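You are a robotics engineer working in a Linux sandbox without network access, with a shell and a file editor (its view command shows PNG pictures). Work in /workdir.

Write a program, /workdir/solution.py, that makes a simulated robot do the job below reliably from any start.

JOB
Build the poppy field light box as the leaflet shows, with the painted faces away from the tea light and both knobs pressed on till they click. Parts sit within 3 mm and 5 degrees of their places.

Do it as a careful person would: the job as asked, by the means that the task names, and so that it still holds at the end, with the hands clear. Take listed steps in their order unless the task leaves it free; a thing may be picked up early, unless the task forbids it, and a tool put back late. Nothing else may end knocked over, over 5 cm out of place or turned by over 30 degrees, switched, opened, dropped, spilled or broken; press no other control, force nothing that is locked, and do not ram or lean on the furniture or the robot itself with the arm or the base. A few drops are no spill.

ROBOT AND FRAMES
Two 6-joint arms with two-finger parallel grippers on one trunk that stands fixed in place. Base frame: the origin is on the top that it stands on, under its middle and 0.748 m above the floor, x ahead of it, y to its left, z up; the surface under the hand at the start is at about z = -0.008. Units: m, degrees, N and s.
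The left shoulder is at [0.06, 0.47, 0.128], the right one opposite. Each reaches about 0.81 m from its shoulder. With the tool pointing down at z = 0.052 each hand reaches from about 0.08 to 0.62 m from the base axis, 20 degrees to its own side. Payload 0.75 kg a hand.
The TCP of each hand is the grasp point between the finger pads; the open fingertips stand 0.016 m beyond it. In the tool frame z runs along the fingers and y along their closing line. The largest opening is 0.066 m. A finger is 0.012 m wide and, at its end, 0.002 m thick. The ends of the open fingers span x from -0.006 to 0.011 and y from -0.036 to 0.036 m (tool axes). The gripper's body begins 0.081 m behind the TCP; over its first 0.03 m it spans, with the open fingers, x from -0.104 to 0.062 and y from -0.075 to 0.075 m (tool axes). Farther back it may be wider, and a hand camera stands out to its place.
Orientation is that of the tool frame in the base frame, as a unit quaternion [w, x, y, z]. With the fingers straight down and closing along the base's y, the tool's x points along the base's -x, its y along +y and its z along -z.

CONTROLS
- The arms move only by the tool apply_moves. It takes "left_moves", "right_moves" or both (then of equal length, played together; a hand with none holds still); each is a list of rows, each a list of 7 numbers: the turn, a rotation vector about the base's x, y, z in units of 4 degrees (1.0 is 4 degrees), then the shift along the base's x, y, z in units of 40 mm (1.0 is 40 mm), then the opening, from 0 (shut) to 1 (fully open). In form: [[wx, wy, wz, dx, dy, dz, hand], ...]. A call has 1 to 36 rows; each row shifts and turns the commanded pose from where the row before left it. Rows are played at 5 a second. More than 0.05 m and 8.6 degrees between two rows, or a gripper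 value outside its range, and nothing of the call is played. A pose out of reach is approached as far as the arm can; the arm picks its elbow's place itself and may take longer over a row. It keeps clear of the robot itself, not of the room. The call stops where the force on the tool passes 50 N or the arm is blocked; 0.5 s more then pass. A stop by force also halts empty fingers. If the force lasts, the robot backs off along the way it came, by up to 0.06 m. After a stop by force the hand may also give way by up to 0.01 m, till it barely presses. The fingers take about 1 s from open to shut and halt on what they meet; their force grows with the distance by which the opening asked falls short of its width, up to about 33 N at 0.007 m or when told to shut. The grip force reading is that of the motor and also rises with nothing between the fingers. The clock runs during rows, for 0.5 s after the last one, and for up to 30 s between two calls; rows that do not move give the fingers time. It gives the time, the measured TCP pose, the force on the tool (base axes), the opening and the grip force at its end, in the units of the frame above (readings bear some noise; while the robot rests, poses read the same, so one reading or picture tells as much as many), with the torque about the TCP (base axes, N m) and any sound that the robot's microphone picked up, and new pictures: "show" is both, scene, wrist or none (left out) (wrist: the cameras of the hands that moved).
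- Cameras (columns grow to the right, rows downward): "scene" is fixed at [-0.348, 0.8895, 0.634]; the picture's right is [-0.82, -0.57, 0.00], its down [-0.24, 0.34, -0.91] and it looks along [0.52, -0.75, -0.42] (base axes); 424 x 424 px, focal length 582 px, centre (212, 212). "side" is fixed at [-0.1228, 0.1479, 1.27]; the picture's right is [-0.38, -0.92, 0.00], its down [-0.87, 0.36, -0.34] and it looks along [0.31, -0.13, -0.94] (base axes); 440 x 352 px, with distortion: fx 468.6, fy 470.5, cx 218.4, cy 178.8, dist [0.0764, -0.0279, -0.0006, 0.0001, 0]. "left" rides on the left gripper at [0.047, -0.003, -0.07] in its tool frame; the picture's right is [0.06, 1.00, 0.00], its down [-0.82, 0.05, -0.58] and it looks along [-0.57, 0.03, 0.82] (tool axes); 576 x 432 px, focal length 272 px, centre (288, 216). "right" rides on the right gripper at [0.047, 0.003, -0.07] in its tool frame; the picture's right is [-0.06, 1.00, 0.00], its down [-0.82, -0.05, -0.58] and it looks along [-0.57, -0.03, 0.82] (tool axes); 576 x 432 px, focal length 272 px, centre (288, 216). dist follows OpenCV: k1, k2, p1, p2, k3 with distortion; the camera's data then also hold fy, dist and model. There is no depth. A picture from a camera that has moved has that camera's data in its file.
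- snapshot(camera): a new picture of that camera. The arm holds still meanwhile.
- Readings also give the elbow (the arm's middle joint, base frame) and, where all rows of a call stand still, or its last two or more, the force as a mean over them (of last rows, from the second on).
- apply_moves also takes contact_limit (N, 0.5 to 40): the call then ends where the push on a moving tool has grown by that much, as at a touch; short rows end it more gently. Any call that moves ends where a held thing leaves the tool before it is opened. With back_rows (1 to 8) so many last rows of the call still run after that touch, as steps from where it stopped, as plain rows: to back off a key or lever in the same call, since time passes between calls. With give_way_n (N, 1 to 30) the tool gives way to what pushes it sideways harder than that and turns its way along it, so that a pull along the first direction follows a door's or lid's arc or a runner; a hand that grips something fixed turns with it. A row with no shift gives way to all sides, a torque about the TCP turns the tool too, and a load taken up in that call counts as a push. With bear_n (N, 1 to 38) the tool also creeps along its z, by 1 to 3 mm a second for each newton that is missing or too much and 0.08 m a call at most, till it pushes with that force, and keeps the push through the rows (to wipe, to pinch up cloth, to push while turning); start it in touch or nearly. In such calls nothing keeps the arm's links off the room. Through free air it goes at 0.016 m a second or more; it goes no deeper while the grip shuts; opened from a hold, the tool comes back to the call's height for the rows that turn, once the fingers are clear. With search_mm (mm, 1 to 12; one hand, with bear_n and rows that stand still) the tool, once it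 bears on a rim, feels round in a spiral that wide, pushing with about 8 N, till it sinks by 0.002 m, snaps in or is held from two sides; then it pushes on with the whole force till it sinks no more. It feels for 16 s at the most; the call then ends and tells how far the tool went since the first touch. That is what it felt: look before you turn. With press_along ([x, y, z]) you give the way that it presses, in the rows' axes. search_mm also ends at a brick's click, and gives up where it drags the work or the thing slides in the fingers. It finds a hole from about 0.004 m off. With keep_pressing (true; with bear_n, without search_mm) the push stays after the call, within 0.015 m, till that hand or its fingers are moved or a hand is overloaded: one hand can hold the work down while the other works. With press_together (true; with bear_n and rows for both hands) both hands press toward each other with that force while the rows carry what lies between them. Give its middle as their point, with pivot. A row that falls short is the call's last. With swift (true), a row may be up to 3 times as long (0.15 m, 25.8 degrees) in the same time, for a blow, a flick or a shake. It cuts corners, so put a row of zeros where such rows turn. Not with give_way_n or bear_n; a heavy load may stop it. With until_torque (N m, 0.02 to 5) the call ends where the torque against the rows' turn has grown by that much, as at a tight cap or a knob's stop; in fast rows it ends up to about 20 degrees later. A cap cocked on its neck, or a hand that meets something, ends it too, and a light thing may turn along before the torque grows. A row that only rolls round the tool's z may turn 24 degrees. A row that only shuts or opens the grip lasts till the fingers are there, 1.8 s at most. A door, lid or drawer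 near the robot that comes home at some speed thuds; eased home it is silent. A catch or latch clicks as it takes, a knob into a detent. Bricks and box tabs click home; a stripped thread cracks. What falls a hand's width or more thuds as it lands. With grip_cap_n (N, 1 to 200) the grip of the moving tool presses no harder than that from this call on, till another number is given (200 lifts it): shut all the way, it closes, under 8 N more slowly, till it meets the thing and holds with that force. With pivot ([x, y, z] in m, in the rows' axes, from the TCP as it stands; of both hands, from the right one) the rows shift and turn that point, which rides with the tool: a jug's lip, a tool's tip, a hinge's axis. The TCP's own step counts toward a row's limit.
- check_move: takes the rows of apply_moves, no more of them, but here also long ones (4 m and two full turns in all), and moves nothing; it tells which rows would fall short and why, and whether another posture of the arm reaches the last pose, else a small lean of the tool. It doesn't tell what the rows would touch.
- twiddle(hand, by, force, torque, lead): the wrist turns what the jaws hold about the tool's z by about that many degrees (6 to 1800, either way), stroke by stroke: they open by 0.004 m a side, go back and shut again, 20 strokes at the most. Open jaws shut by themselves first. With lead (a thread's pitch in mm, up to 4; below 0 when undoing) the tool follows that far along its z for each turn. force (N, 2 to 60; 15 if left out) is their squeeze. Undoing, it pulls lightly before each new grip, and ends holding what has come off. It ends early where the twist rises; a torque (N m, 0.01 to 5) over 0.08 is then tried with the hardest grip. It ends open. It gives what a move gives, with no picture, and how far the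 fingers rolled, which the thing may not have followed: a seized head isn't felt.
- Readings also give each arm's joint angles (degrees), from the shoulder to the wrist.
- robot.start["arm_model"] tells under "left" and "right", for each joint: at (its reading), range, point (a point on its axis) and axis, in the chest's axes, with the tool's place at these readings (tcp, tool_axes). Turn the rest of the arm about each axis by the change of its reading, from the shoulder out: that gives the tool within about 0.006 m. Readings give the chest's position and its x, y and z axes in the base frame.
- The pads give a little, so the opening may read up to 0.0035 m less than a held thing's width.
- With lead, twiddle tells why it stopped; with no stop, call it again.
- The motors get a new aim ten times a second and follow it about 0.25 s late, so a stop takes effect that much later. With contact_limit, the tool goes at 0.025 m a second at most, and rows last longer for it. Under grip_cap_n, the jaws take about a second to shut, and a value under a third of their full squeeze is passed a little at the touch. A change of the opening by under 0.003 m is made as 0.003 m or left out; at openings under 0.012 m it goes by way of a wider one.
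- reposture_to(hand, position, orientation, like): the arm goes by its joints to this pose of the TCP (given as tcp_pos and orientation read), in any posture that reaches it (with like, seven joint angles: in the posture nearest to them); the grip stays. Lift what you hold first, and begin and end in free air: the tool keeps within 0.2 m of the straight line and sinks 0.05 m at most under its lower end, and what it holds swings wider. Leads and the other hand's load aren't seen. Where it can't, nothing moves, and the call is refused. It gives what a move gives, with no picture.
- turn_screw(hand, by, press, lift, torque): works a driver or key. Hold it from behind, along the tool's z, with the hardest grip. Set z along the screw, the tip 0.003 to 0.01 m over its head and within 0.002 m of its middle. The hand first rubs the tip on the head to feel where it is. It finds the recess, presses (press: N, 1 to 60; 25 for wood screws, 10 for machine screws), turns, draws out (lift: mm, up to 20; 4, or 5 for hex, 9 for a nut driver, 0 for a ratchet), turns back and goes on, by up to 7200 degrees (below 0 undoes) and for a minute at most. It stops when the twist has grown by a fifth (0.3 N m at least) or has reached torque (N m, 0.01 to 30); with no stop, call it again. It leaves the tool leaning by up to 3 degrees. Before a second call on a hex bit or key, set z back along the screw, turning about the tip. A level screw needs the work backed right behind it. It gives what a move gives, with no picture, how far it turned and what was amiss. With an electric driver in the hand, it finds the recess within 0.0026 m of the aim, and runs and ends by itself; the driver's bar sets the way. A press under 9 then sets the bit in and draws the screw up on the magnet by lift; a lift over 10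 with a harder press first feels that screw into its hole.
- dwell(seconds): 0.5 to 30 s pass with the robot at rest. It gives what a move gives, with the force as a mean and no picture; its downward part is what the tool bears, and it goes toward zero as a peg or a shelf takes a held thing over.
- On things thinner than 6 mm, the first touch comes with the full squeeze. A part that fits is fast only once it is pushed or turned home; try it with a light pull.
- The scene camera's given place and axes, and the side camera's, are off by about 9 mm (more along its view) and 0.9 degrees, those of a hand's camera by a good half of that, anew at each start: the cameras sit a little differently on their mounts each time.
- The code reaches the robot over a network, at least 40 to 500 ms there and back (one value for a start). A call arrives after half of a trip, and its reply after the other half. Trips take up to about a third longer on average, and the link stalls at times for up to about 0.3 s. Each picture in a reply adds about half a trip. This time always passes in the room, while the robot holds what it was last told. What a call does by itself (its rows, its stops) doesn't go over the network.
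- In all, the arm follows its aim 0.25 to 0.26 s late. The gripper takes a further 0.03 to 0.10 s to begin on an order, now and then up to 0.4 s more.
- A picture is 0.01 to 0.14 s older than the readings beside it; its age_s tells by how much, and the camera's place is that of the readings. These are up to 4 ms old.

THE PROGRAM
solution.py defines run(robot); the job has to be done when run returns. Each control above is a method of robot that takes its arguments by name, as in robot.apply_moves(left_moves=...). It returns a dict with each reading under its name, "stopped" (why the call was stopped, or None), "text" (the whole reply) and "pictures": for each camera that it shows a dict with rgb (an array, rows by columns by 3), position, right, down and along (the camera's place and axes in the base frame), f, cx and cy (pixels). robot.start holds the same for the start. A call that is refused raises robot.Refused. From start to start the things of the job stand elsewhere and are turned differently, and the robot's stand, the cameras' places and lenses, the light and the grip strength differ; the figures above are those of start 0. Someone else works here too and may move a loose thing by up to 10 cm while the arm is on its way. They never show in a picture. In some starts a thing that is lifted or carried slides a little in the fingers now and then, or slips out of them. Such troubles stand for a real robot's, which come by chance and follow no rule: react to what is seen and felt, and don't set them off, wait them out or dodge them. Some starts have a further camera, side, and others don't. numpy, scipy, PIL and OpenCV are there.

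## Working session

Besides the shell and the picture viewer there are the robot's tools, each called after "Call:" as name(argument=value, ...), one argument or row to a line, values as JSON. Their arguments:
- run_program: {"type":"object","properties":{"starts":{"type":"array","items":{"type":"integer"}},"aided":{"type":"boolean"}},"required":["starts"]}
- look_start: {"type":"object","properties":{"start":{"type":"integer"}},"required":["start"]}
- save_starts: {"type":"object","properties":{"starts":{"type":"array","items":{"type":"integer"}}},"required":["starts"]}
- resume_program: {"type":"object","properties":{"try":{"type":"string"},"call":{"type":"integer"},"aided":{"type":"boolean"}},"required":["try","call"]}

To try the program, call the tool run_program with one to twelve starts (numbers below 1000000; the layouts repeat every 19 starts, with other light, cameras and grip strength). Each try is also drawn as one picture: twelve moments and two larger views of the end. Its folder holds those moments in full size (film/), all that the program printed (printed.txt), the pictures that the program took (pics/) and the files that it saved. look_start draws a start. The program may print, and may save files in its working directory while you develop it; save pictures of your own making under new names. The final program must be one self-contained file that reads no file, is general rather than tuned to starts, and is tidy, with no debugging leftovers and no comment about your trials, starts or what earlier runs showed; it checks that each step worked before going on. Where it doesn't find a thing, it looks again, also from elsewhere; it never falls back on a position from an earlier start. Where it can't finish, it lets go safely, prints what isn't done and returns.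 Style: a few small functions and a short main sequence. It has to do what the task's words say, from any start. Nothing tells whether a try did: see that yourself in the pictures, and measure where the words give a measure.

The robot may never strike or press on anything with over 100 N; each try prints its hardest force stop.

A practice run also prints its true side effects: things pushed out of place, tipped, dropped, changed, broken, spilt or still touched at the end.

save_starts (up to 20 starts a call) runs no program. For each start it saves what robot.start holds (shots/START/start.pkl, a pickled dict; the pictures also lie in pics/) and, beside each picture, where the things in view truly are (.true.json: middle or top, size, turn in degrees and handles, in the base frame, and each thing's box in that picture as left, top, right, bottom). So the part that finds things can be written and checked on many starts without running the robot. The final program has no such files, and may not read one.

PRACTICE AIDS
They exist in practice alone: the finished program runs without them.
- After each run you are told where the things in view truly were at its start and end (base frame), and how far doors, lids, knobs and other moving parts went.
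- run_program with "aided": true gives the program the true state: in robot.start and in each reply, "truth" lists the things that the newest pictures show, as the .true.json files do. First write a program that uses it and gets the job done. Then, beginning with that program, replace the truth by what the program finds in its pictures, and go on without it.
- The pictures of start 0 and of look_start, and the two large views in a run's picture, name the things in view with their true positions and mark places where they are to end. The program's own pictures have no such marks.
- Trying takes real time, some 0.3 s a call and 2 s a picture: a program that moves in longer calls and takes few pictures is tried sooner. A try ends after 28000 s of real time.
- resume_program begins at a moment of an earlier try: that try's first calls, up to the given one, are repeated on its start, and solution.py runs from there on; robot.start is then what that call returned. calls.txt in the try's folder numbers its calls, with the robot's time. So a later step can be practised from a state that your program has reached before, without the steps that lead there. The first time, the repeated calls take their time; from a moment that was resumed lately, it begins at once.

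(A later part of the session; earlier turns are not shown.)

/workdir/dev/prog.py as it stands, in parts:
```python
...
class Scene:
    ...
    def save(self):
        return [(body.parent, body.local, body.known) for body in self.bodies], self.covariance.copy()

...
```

```bash
cd /workdir; ls; cmp solution.py dev/final_v11.py && echo same; wc -l solution.py; ls runs | tail -30; cat dev/chk.py
```

```text
dev
pics
runs
shots
solution.py
src
src_v1
src_v10
src_v11
src_v2
src_v3
src_v4
src_v5
src_v6
src_v7
src_v8
src_v9
src_v9a
start0
same
1695 solution.py
049_start700955
049_start851698
049_start88549
049_start921996
049_start94322
050_start851698
051_start123495
051_start227657
051_start243461
051_start30545
051_start309191
051_start49488
051_start581358
051_start585558
051_start592247
051_start782303
051_start784167
051_start942489
052_start204924
052_start210979
052_start232594
052_start265128
052_start379557
052_start411255
052_start53113
052_start768168
052_start887153
052_start889173
052_start905318
052_start953132
"""chk.py: paste 'name x y z yaw' rows (mm, deg) per start; first row is the base"""
import numpy as np
T=dict(g=(0,-65,-4.7),r=(0,-45,-4.7),y=(0,-25,-4.7),p=(0,-5,-4.7),b=(0,15,-4.7),w=(80,-25,1.4),R=(0,-25,58.3),l=(0,54,-36.3),k=(80,-25,65.5))
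def check(D):
  for s,t in D.items():
    rows=[r.split() for r in t.split(';')]; b=np.array(rows[0],float); c,sn=np.cos(np.radians(b[3])),np.sin(np.radians(b[3]))
    R=np.array([[c,sn,0],[-sn,c,0],[0,0,1]]); es=[];ys=[]
    for n,*r in rows[1:]:
        r=np.array(r,float); l=R@(r[:3]-b[:3]); l[0]=abs(l[0]); es.append((round(np.linalg.norm(l-T[n]),1),n))
        p=360 if n in 'grypb' else 180
        ys.append(0 if n in 'lk' else abs((r[3]-b[3]+p/2)%p-p/2))
    print(s,'worst %.1f mm (%s), worst turn %.0f deg'%(*max(es),max(ys)),'unlisted:',[n for n in T if n not in [r[0] for r in rows]])
```

```bash
cd /workdir; ls runs/052_start265128; for d in runs/052_*; do echo "== $d"; cat $d/printed.txt | tail -15; done
```

```text
calls.txt
film
film.png
pics
printed.txt
solution.py
== runs/052_start204924
The light box is built.
== runs/052_start210979
The light box is built.
== runs/052_start232594
The light box is built.
== runs/052_start265128
The light box is built.
== runs/052_start379557
The light box is built.
== runs/052_start411255
The light box is built.
== runs/052_start53113
The light box is built.
== runs/052_start768168
The light box is built.
== runs/052_start887153
The light box is built.
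== runs/052_start889173
The light box is built.
== runs/052_start905318
The light box is built.
== runs/052_start953132
The light box is built.
```

View /workdir/runs/052_start265128/film.png

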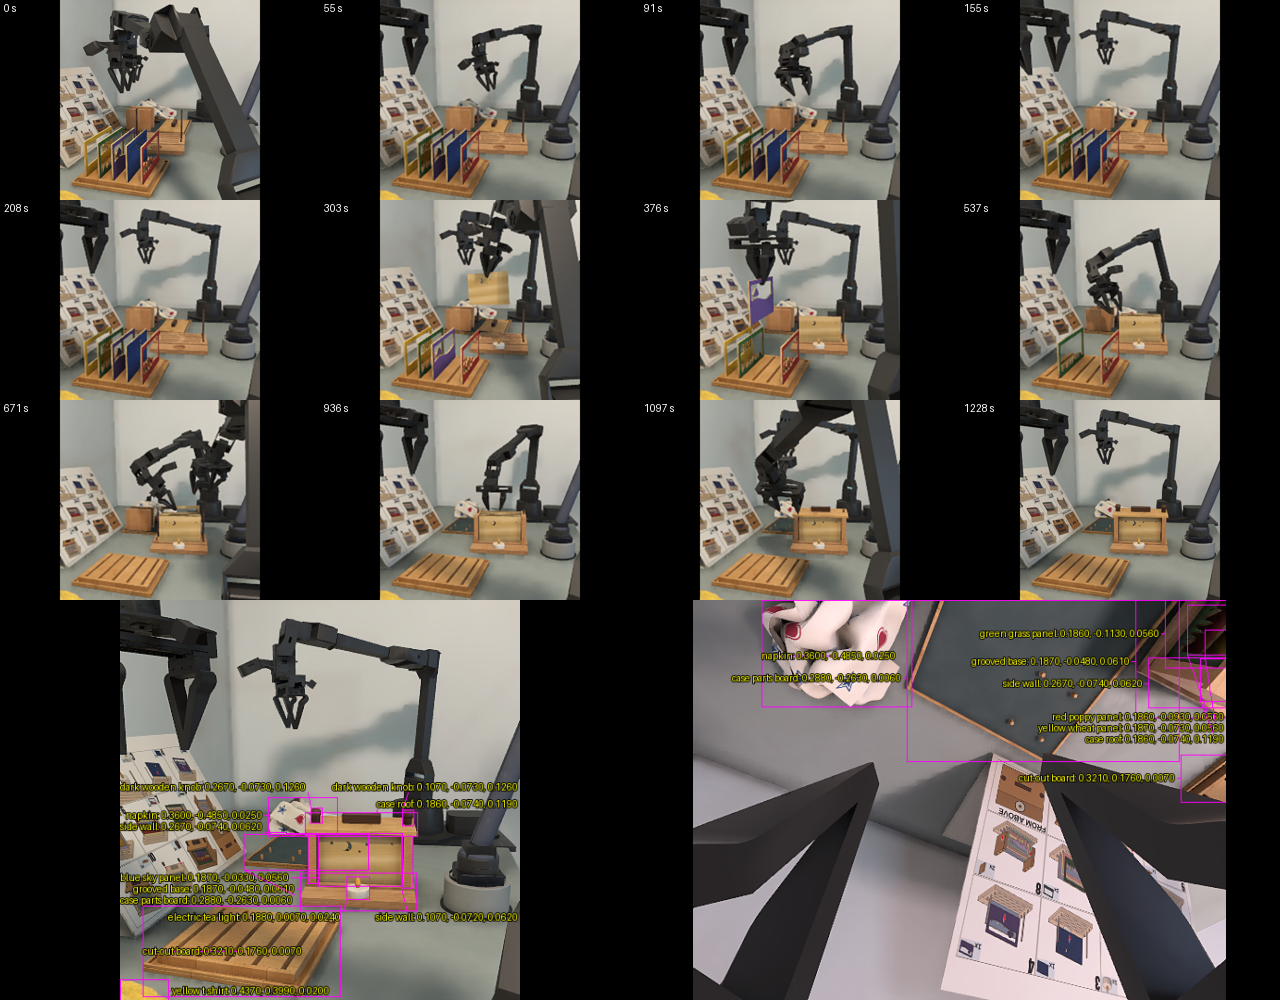

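```bash
cd /workdir; cat dev/fresh.py; ls dev; head -30 runs/052_start265128/calls.txt
```

```text
import sys,glob,random
used={int(d.split('start')[1]) for d in glob.glob('/workdir/runs/*_start*')}|set(range(100))
o=[]
for l in map(int,sys.argv[1:]):
    while True:
        n=random.randrange(100,999999)
        if n%19==l and n not in used: o.append(n); used.add(n); break
print(o)
Vbase.pkl
Vknob.pkl
Vtray.pkl
__pycache__
an1.py
an10.py
an11.py
an2.py
an20.py
an21.py
an22.py
an3.py
an4.py
an5.py
an6.py
an7.py
an8.py
an9.py
ba.py
ba_base.py
ba_base2.py
ba_knob.py
ba_parts.py
ba_rack.py
brief.py
brief.sh
build.sh
cfg.json
chk.py
colours.pkl
crop.py
dbg.py
ev.py
exp1.py
final_v11.py
fresh.py
jd.py
jdata.py
joints.py
kin.py
kn.py
kn2.py
kn3.py
lib0.py
m.png
m1.png
m2.png
m2.py
mon.sh
mont.py
mstat.py
o1.txt
o2.txt
ped.py
prog.py
replay.py
sim.py
sol_wrap.py
stiff.py
sub.py
survey.py
survey.txt
t1.py
t10.py
t11.py
t2.py
t3.py
t4.py
t5.py
t6.py
t7.py
t8.py
t9.py
views_007_start0.pkl
views_007_start5.pkl
views_008_start0.pkl
views_008_start4.pkl
views_008_start7.pkl
whomoved.py
wrap.py
1 1.1 s reposture_to
2 7.8 s apply_moves
3 9.0 s reposture_to
4 12.8 s apply_moves
5 17.6 s apply_moves
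6 17.9 s snapshot
7 30.7 s apply_moves
8 32.4 s apply_moves
9 32.8 s snapshot
10 37.6 s apply_moves
11 38.0 s snapshot
12 49.8 s apply_moves
13 50.2 s snapshot
14 55.4 s apply_moves
15 55.7 s snapshot
16 60.2 s apply_moves
17 60.5 s snapshot
18 76.0 s apply_moves
19 76.4 s snapshot
20 84.7 s apply_moves
21 85.0 s snapshot
22 91.0 s apply_moves
23 91.4 s snapshot
24 100.0 s apply_moves
25 102.9 s apply_moves
26 106.4 s apply_moves
27 106.8 s snapshot
28 116.0 s apply_moves
29 117.5 s apply_moves
30 117.9 s snapshot
```

```bash
cd /workdir; ls runs/052_start265128/film; ls runs/052_start265128/pics | head -20; ls runs/052_start265128/pics | wc -l; ls runs/052_start265128/pics | grep -i true | head; cat dev/whomoved.py
```

```text
00_0s.png
01_55s.png
02_91s.png
03_155s.png
04_208s.png
05_303s.png
06_376s.png
07_537s.png
08_671s.png
09_936s.png
10_1097s.png
11_1228s.png
000_left.json
000_left.png
000_right.json
000_right.png
000_scene.json
000_scene.png
000_side.json
000_side.png
008_right.json
008_right.png
012_right.json
012_right.png
015_right.json
015_right.png
018_right.json
018_right.png
021_right.json
021_right.png
023_right.json
023_right.png
236
from wrap import *
import jd,glob,re,sys
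for d in sorted(sum([glob.glob(f'/workdir/runs/{r}*') for r in sys.argv[1:]],[])):
    ev=None; lastc=0; D=None; n=0
    for l in open(d+'/dev.txt'):
        m=re.match(r'\s+ev(\d+) c(\d+)',l)
        if m: ev,lastc=m[1],int(m[2])
        m=re.match(r'\s+MOVED c(\d+) (grooved|case par|cut-out).*? \[(.*?)\]',l)
        if m and norm(np.array(m[3].split(),float))>7 and n<3:
            n+=1; D=D or jd.data(d.split('/')[-1]); c=int(m[1])
            kit=load(f'{d}/ev{ev}.pkl')[0].scene if ev else None
            b=kit and {'g':kit.base,'ca':kit.tray,'cu':kit.rack}[m[2][:1 if m[2][0]=='g' else 2]]
            o=''
            if b and b.known:
                S=np.concatenate([x.shape.solids@inv(x.pose()) for x in kit.things() if x is b or x.parent is b])
                for a in kit.arms:
                    g=[(distance(ce,S)-r).min() for k in D[a.side] if lastc<k['n']<=c for ce,r in [a.balls(k['aims']-k['soft'][0],66 if not a.load else 20)]]
                    if g: o+=f' {a.side[0]}{min(g):.0f}'
            print(d.split('/')[-1],f'c{lastc}-{c}',m[2],m[3],o)
```

```bash
cd /workdir; tail -150 solution.py
```

```text
def straighten(kit):
    """Strokes upright the panels that have come to lean in their grooves."""
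    seats = {panel: panel.places['seat'][1] for panel in kit.panels}
    for arm in kit.arms * 5:
        try:
            get_clear(kit, kit.worker)
            park(arm.other())
            for panel, seat in seats.items():
                panel.hang(kit.base, seat, spread((2.2, 0.1, 0.2), (0.5, 0.3, 0.3)))
            top = (kit.base.pose() @ (0, ROD_Y, WALL_TOP, 1))[:3]
            view = look(arm, top, lambda view: information(view, [kit.base, *seats]), (130, 220), (45, 88))
            check(kit, kit.base, [view])
            found = [panel for panel in seats if locate(panel, [view])]
            leans = {(inv(seats[panel]) @ panel.local @ (0, 0, 100, 1))[1]: panel for panel in found}
            lean = max(leans, key=abs, default=0)
            if 3.5 < abs(lean) < 10:
                seat, side = seats[leans[lean]], np.sign(lean)
                arm = touch(kit, leans[lean], seat @ shift(0, lean + 6 * side, 12.5))
                stroke = kit.base.pose()[:3, 1] * (-lean - 0.5 * side)
                glide(arm, shift(*stroke) @ arm.tool.pose(), 1.5, free=False)
            elif len(found) == len(seats) and abs(lean) < 10:
                return
        except Trouble:
            continue
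    print('Not sure that all panels stand upright.')


def seated(kit, part, seat):
    """Whether a part that has been let go is in its seat. In doubt, it is viewed from other sides."""
    views, seen = [snap(arm) for arm in kit.arms], 0
    for arm in [None] + kit.arms * 2:
        if arm:
            park(arm.other())
            views = [look(arm, part.middle(), lambda view: information(view, [part, kit.base]), (160, 280), (8, 70))]
        check(kit, kit.base, views)
        part.loosen(spread(1, 0.7))
        if sum(len(view.edges_of(part)) for view in views) > 25 and locate(part, views):
            seen += 1
            if max(offset(part, kit.base.pose() @ seat)) < (4 if HANDLING[part.shape].round else 2.3):
                return True
            if seen > 1:
                return False
    part.known = False
    raise Trouble(f'the {part.name} is not seen in its place')


def get_clear(kit, arm):
    """Notices a part that has slipped out of the hand, and raises the hand."""
    part = arm.load
    if part:
        arm.squeeze(0)
        if arm.opening < HANDLING[part.shape].width * 0.3:
            part.hang(kit.table, part.pose_in(kit.table), spread(1, 1))
            arm.load, part.known, part.fumbled = None, False, True
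        else:
            hold(kit, arm, part)
    rise(arm, CRUISE - (arm.load or arm.tool).pose()[2, 3])


def move(kit, part, seat):
    """Takes the part to its seat, or to a free spot."""
    if part.fumbled and part.shape is PANEL:
        confirm(kit, part)
    arm, parent, place = plan(kit, part, seat)
    if not arm.load:
        pick(kit, arm, part)
    fit(kit, arm, part, parent, place)


def install(kit, part, seat):
    """Works on a part till it is seen in its seat and, if it is a knob, has clicked.

    After every third setback, a part that is still in the hand is put down to be gripped anew.
    """
    kit.part, why, setbacks = part, 'it does not sit right', 0
    for _ in range(15):
        try:
            get_clear(kit, kit.worker)
            for body in kit.base, kit.tray, kit.rack, part, *kit.walls:
                if not body.known:
                    search(kit, body)
            if part.parent is not kit.base or not (seated(kit, part, seat) or part in kit.clicked):
                move(kit, part, None if kit.worker.load and setbacks % 3 == 0 else seat)
            elif part.shape is KNOB and part not in kit.clicked:
                press(kit, part)
            else:
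                return
        except SETBACKS as trouble:
            why, setbacks = trouble, setbacks + 1
    raise Trouble(f'the {part.name} is not fitted ({why}), nor are the parts after it')


RECESS = shift(0, 54, 9)


def steps(kit):
    """The parts and their seats on the base, in the leaflet's order."""
    yield kit.light, RECESS
    for k, panel in enumerate(kit.panels):
        yield panel, shift(0, ROD_Y + 40 - 20 * k, DECK - 12)
    sides = sorted((-ROD_X, ROD_X), key=lambda x: -(kit.base.pose() @ (x, ROD_Y, 0, 1))[1])
    for wall, x in zip(sorted(kit.walls, key=lambda wall: -wall.pose()[1, 3]), sides):
        yield wall, shift(x, ROD_Y, DECK) @ turn(Z, 90)
    yield kit.roof, shift(0, ROD_Y, WALL_TOP)
    for knob, x in zip(kit.knobs, sides):
        yield knob, shift(x, ROD_Y, ROOF_TOP)


def put_back(kit, arm, part):
    """Sets the held part down, unseen, where it came from."""
    (parent, local), part.local = part.places['home'], inv(kit.grasp)
    travel(arm, arm.solve(shift(z=30) @ parent.pose() @ local @ kit.grasp))
    align(arm, part, shift(z=15) @ parent.pose() @ local, 1)
    lower(arm, part, parent.pose() @ local)
    part.hang(parent, local, spread(1, 1))
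    let_go(arm, part)


def withdraw(kit):
    """Puts down what is still held and takes both hands clear."""
    for attempt in range(4):
        try:
            get_clear(kit, kit.worker)
            if kit.worker.load and attempt < 2:
                move(kit, kit.worker.load, None)
            elif kit.worker.load:
                put_back(kit, kit.worker, kit.worker.load)
            for arm in kit.arms:
                park(arm)
            return
        except SETBACKS as trouble:
            print('While clearing the hands:', trouble)


def run(robot):
    kit = Kit(robot)
    try:
        survey(kit)
        for part, seat in steps(kit):
            if part is kit.roof:
                straighten(kit)
            install(kit, part, seat)
        kit.light.loosen(spread(6, 2))  # nothing holds it down, so it may have been jolted
        install(kit, kit.light, RECESS)
        print('The light box is built.')
    except SETBACKS as trouble:
        print('Not done:', trouble)
    withdraw(kit)
```

```bash
cd /workdir; ls runs/052_start265128/pics/*.png | head -30 | xargs -n1 basename | tr '\n' ' '; python3 -c "
from PIL import Image
d='runs/052_start265128/'
fs=['film/00_0s.png','film/01_55s.png','film/02_91s.png','pics/000_side.png','pics/008_right.png','pics/012_right.png','pics/015_right.png','pics/018_right.png','pics/021_right.png']
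W=Image.new('RGB',(1500,1250))
for i,f in enumerate(fs):
    im=Image.open(d+f); im.thumbnail((500,420)); W.paste(im,((i%3)*500,(i//3)*420))
W.save('dev/m.png')"
```

```text
000_left.png 000_right.png 000_scene.png 000_side.png 008_right.png 012_right.png 015_right.png 018_right.png 021_right.png 023_right.png 027_right.png 030_right.png 033_right.png 039_left.png 043_left.png 047_left.png 051_left.png 057_right.png 061_right.png 063_right.png 067_left.png 071_right.png 082_left.png 085_left.png 086_right.png 091_left.png 097_left.png 098_right.png 102_left.png 113_right.png 
```

View /workdir/dev/m.png

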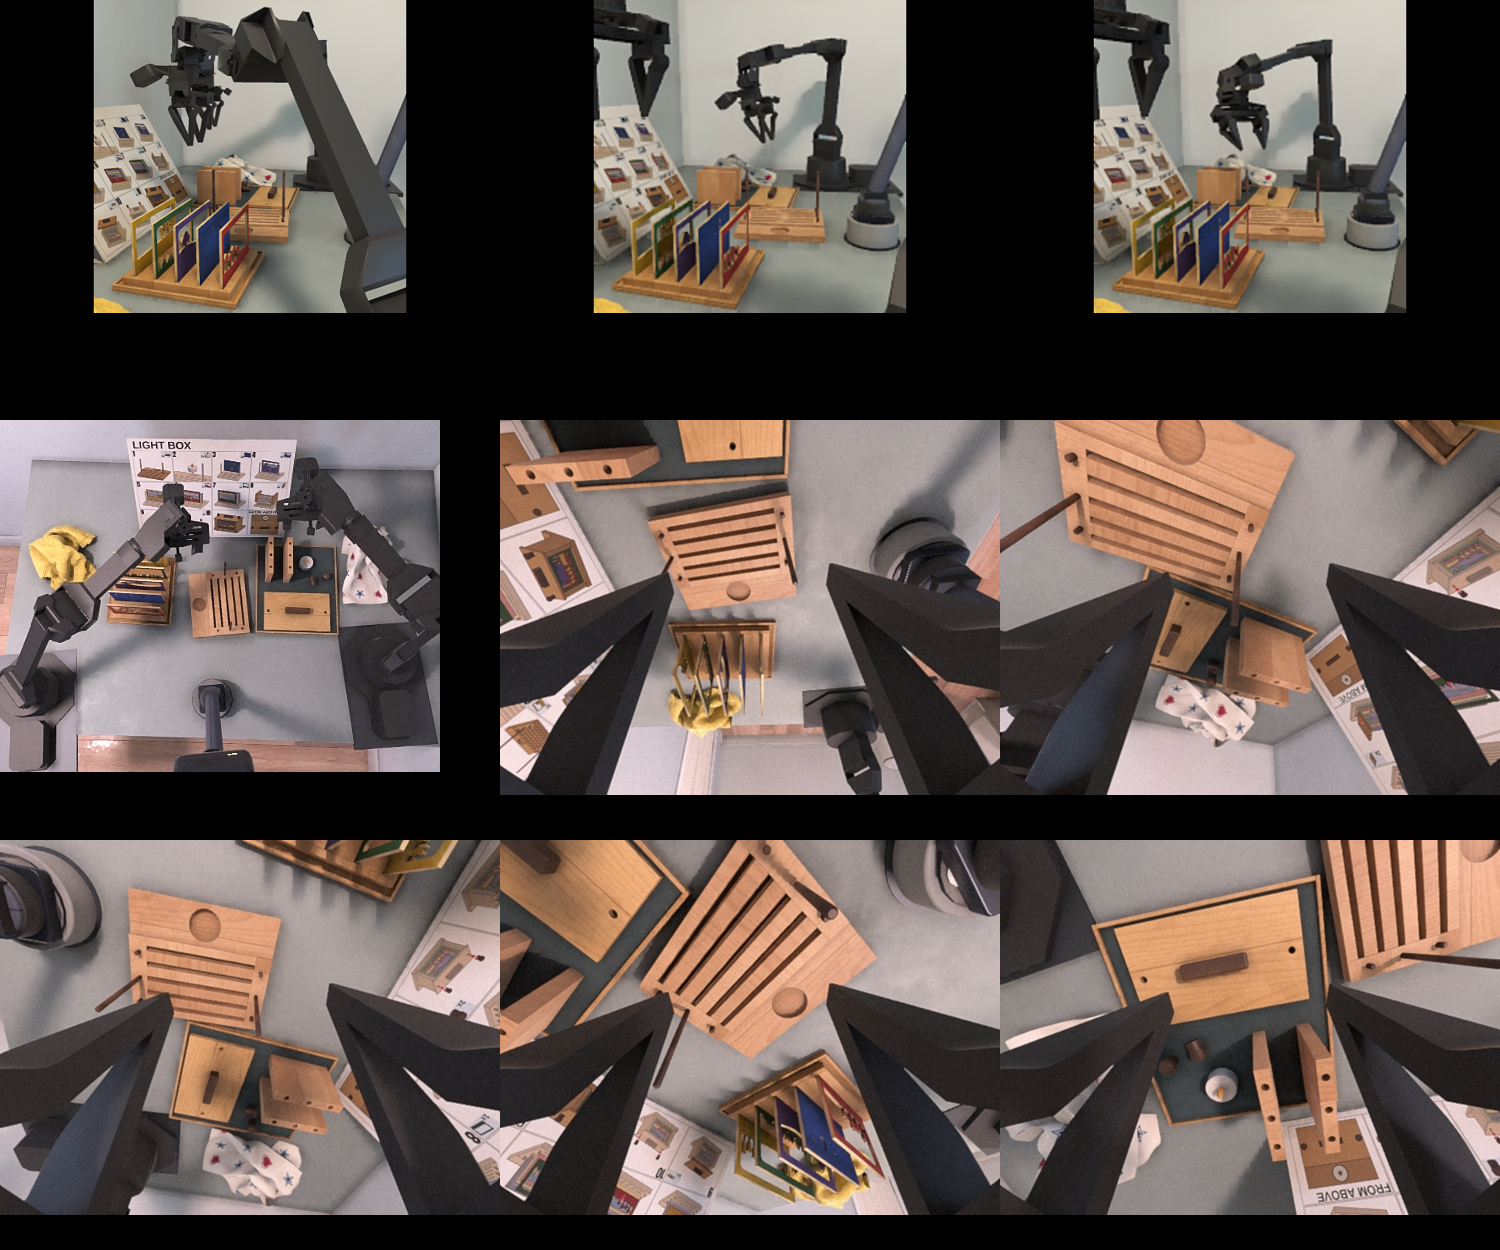

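```bash
cd /workdir; python3 -c "
s=[411255,265128,210979,887153,905318,53113,204924,889173,379557,232594,953132,768168]
l=sorted(x%19 for x in s); print(l, [i for i in range(19) if i not in l])"
```

```text
[0, 2, 3, 5, 6, 8, 9, 11, 13, 15, 16, 17] [1, 4, 7, 10, 12, 14, 18]
```

```bash
cd /workdir; python3 dev/fresh.py 1 4 7 10 12 14 18 0 3 8 13 16
```

```text
[101746, 305030, 537365, 643445, 251116, 96059, 577029, 188860, 691641, 760939, 227082, 595609]
```

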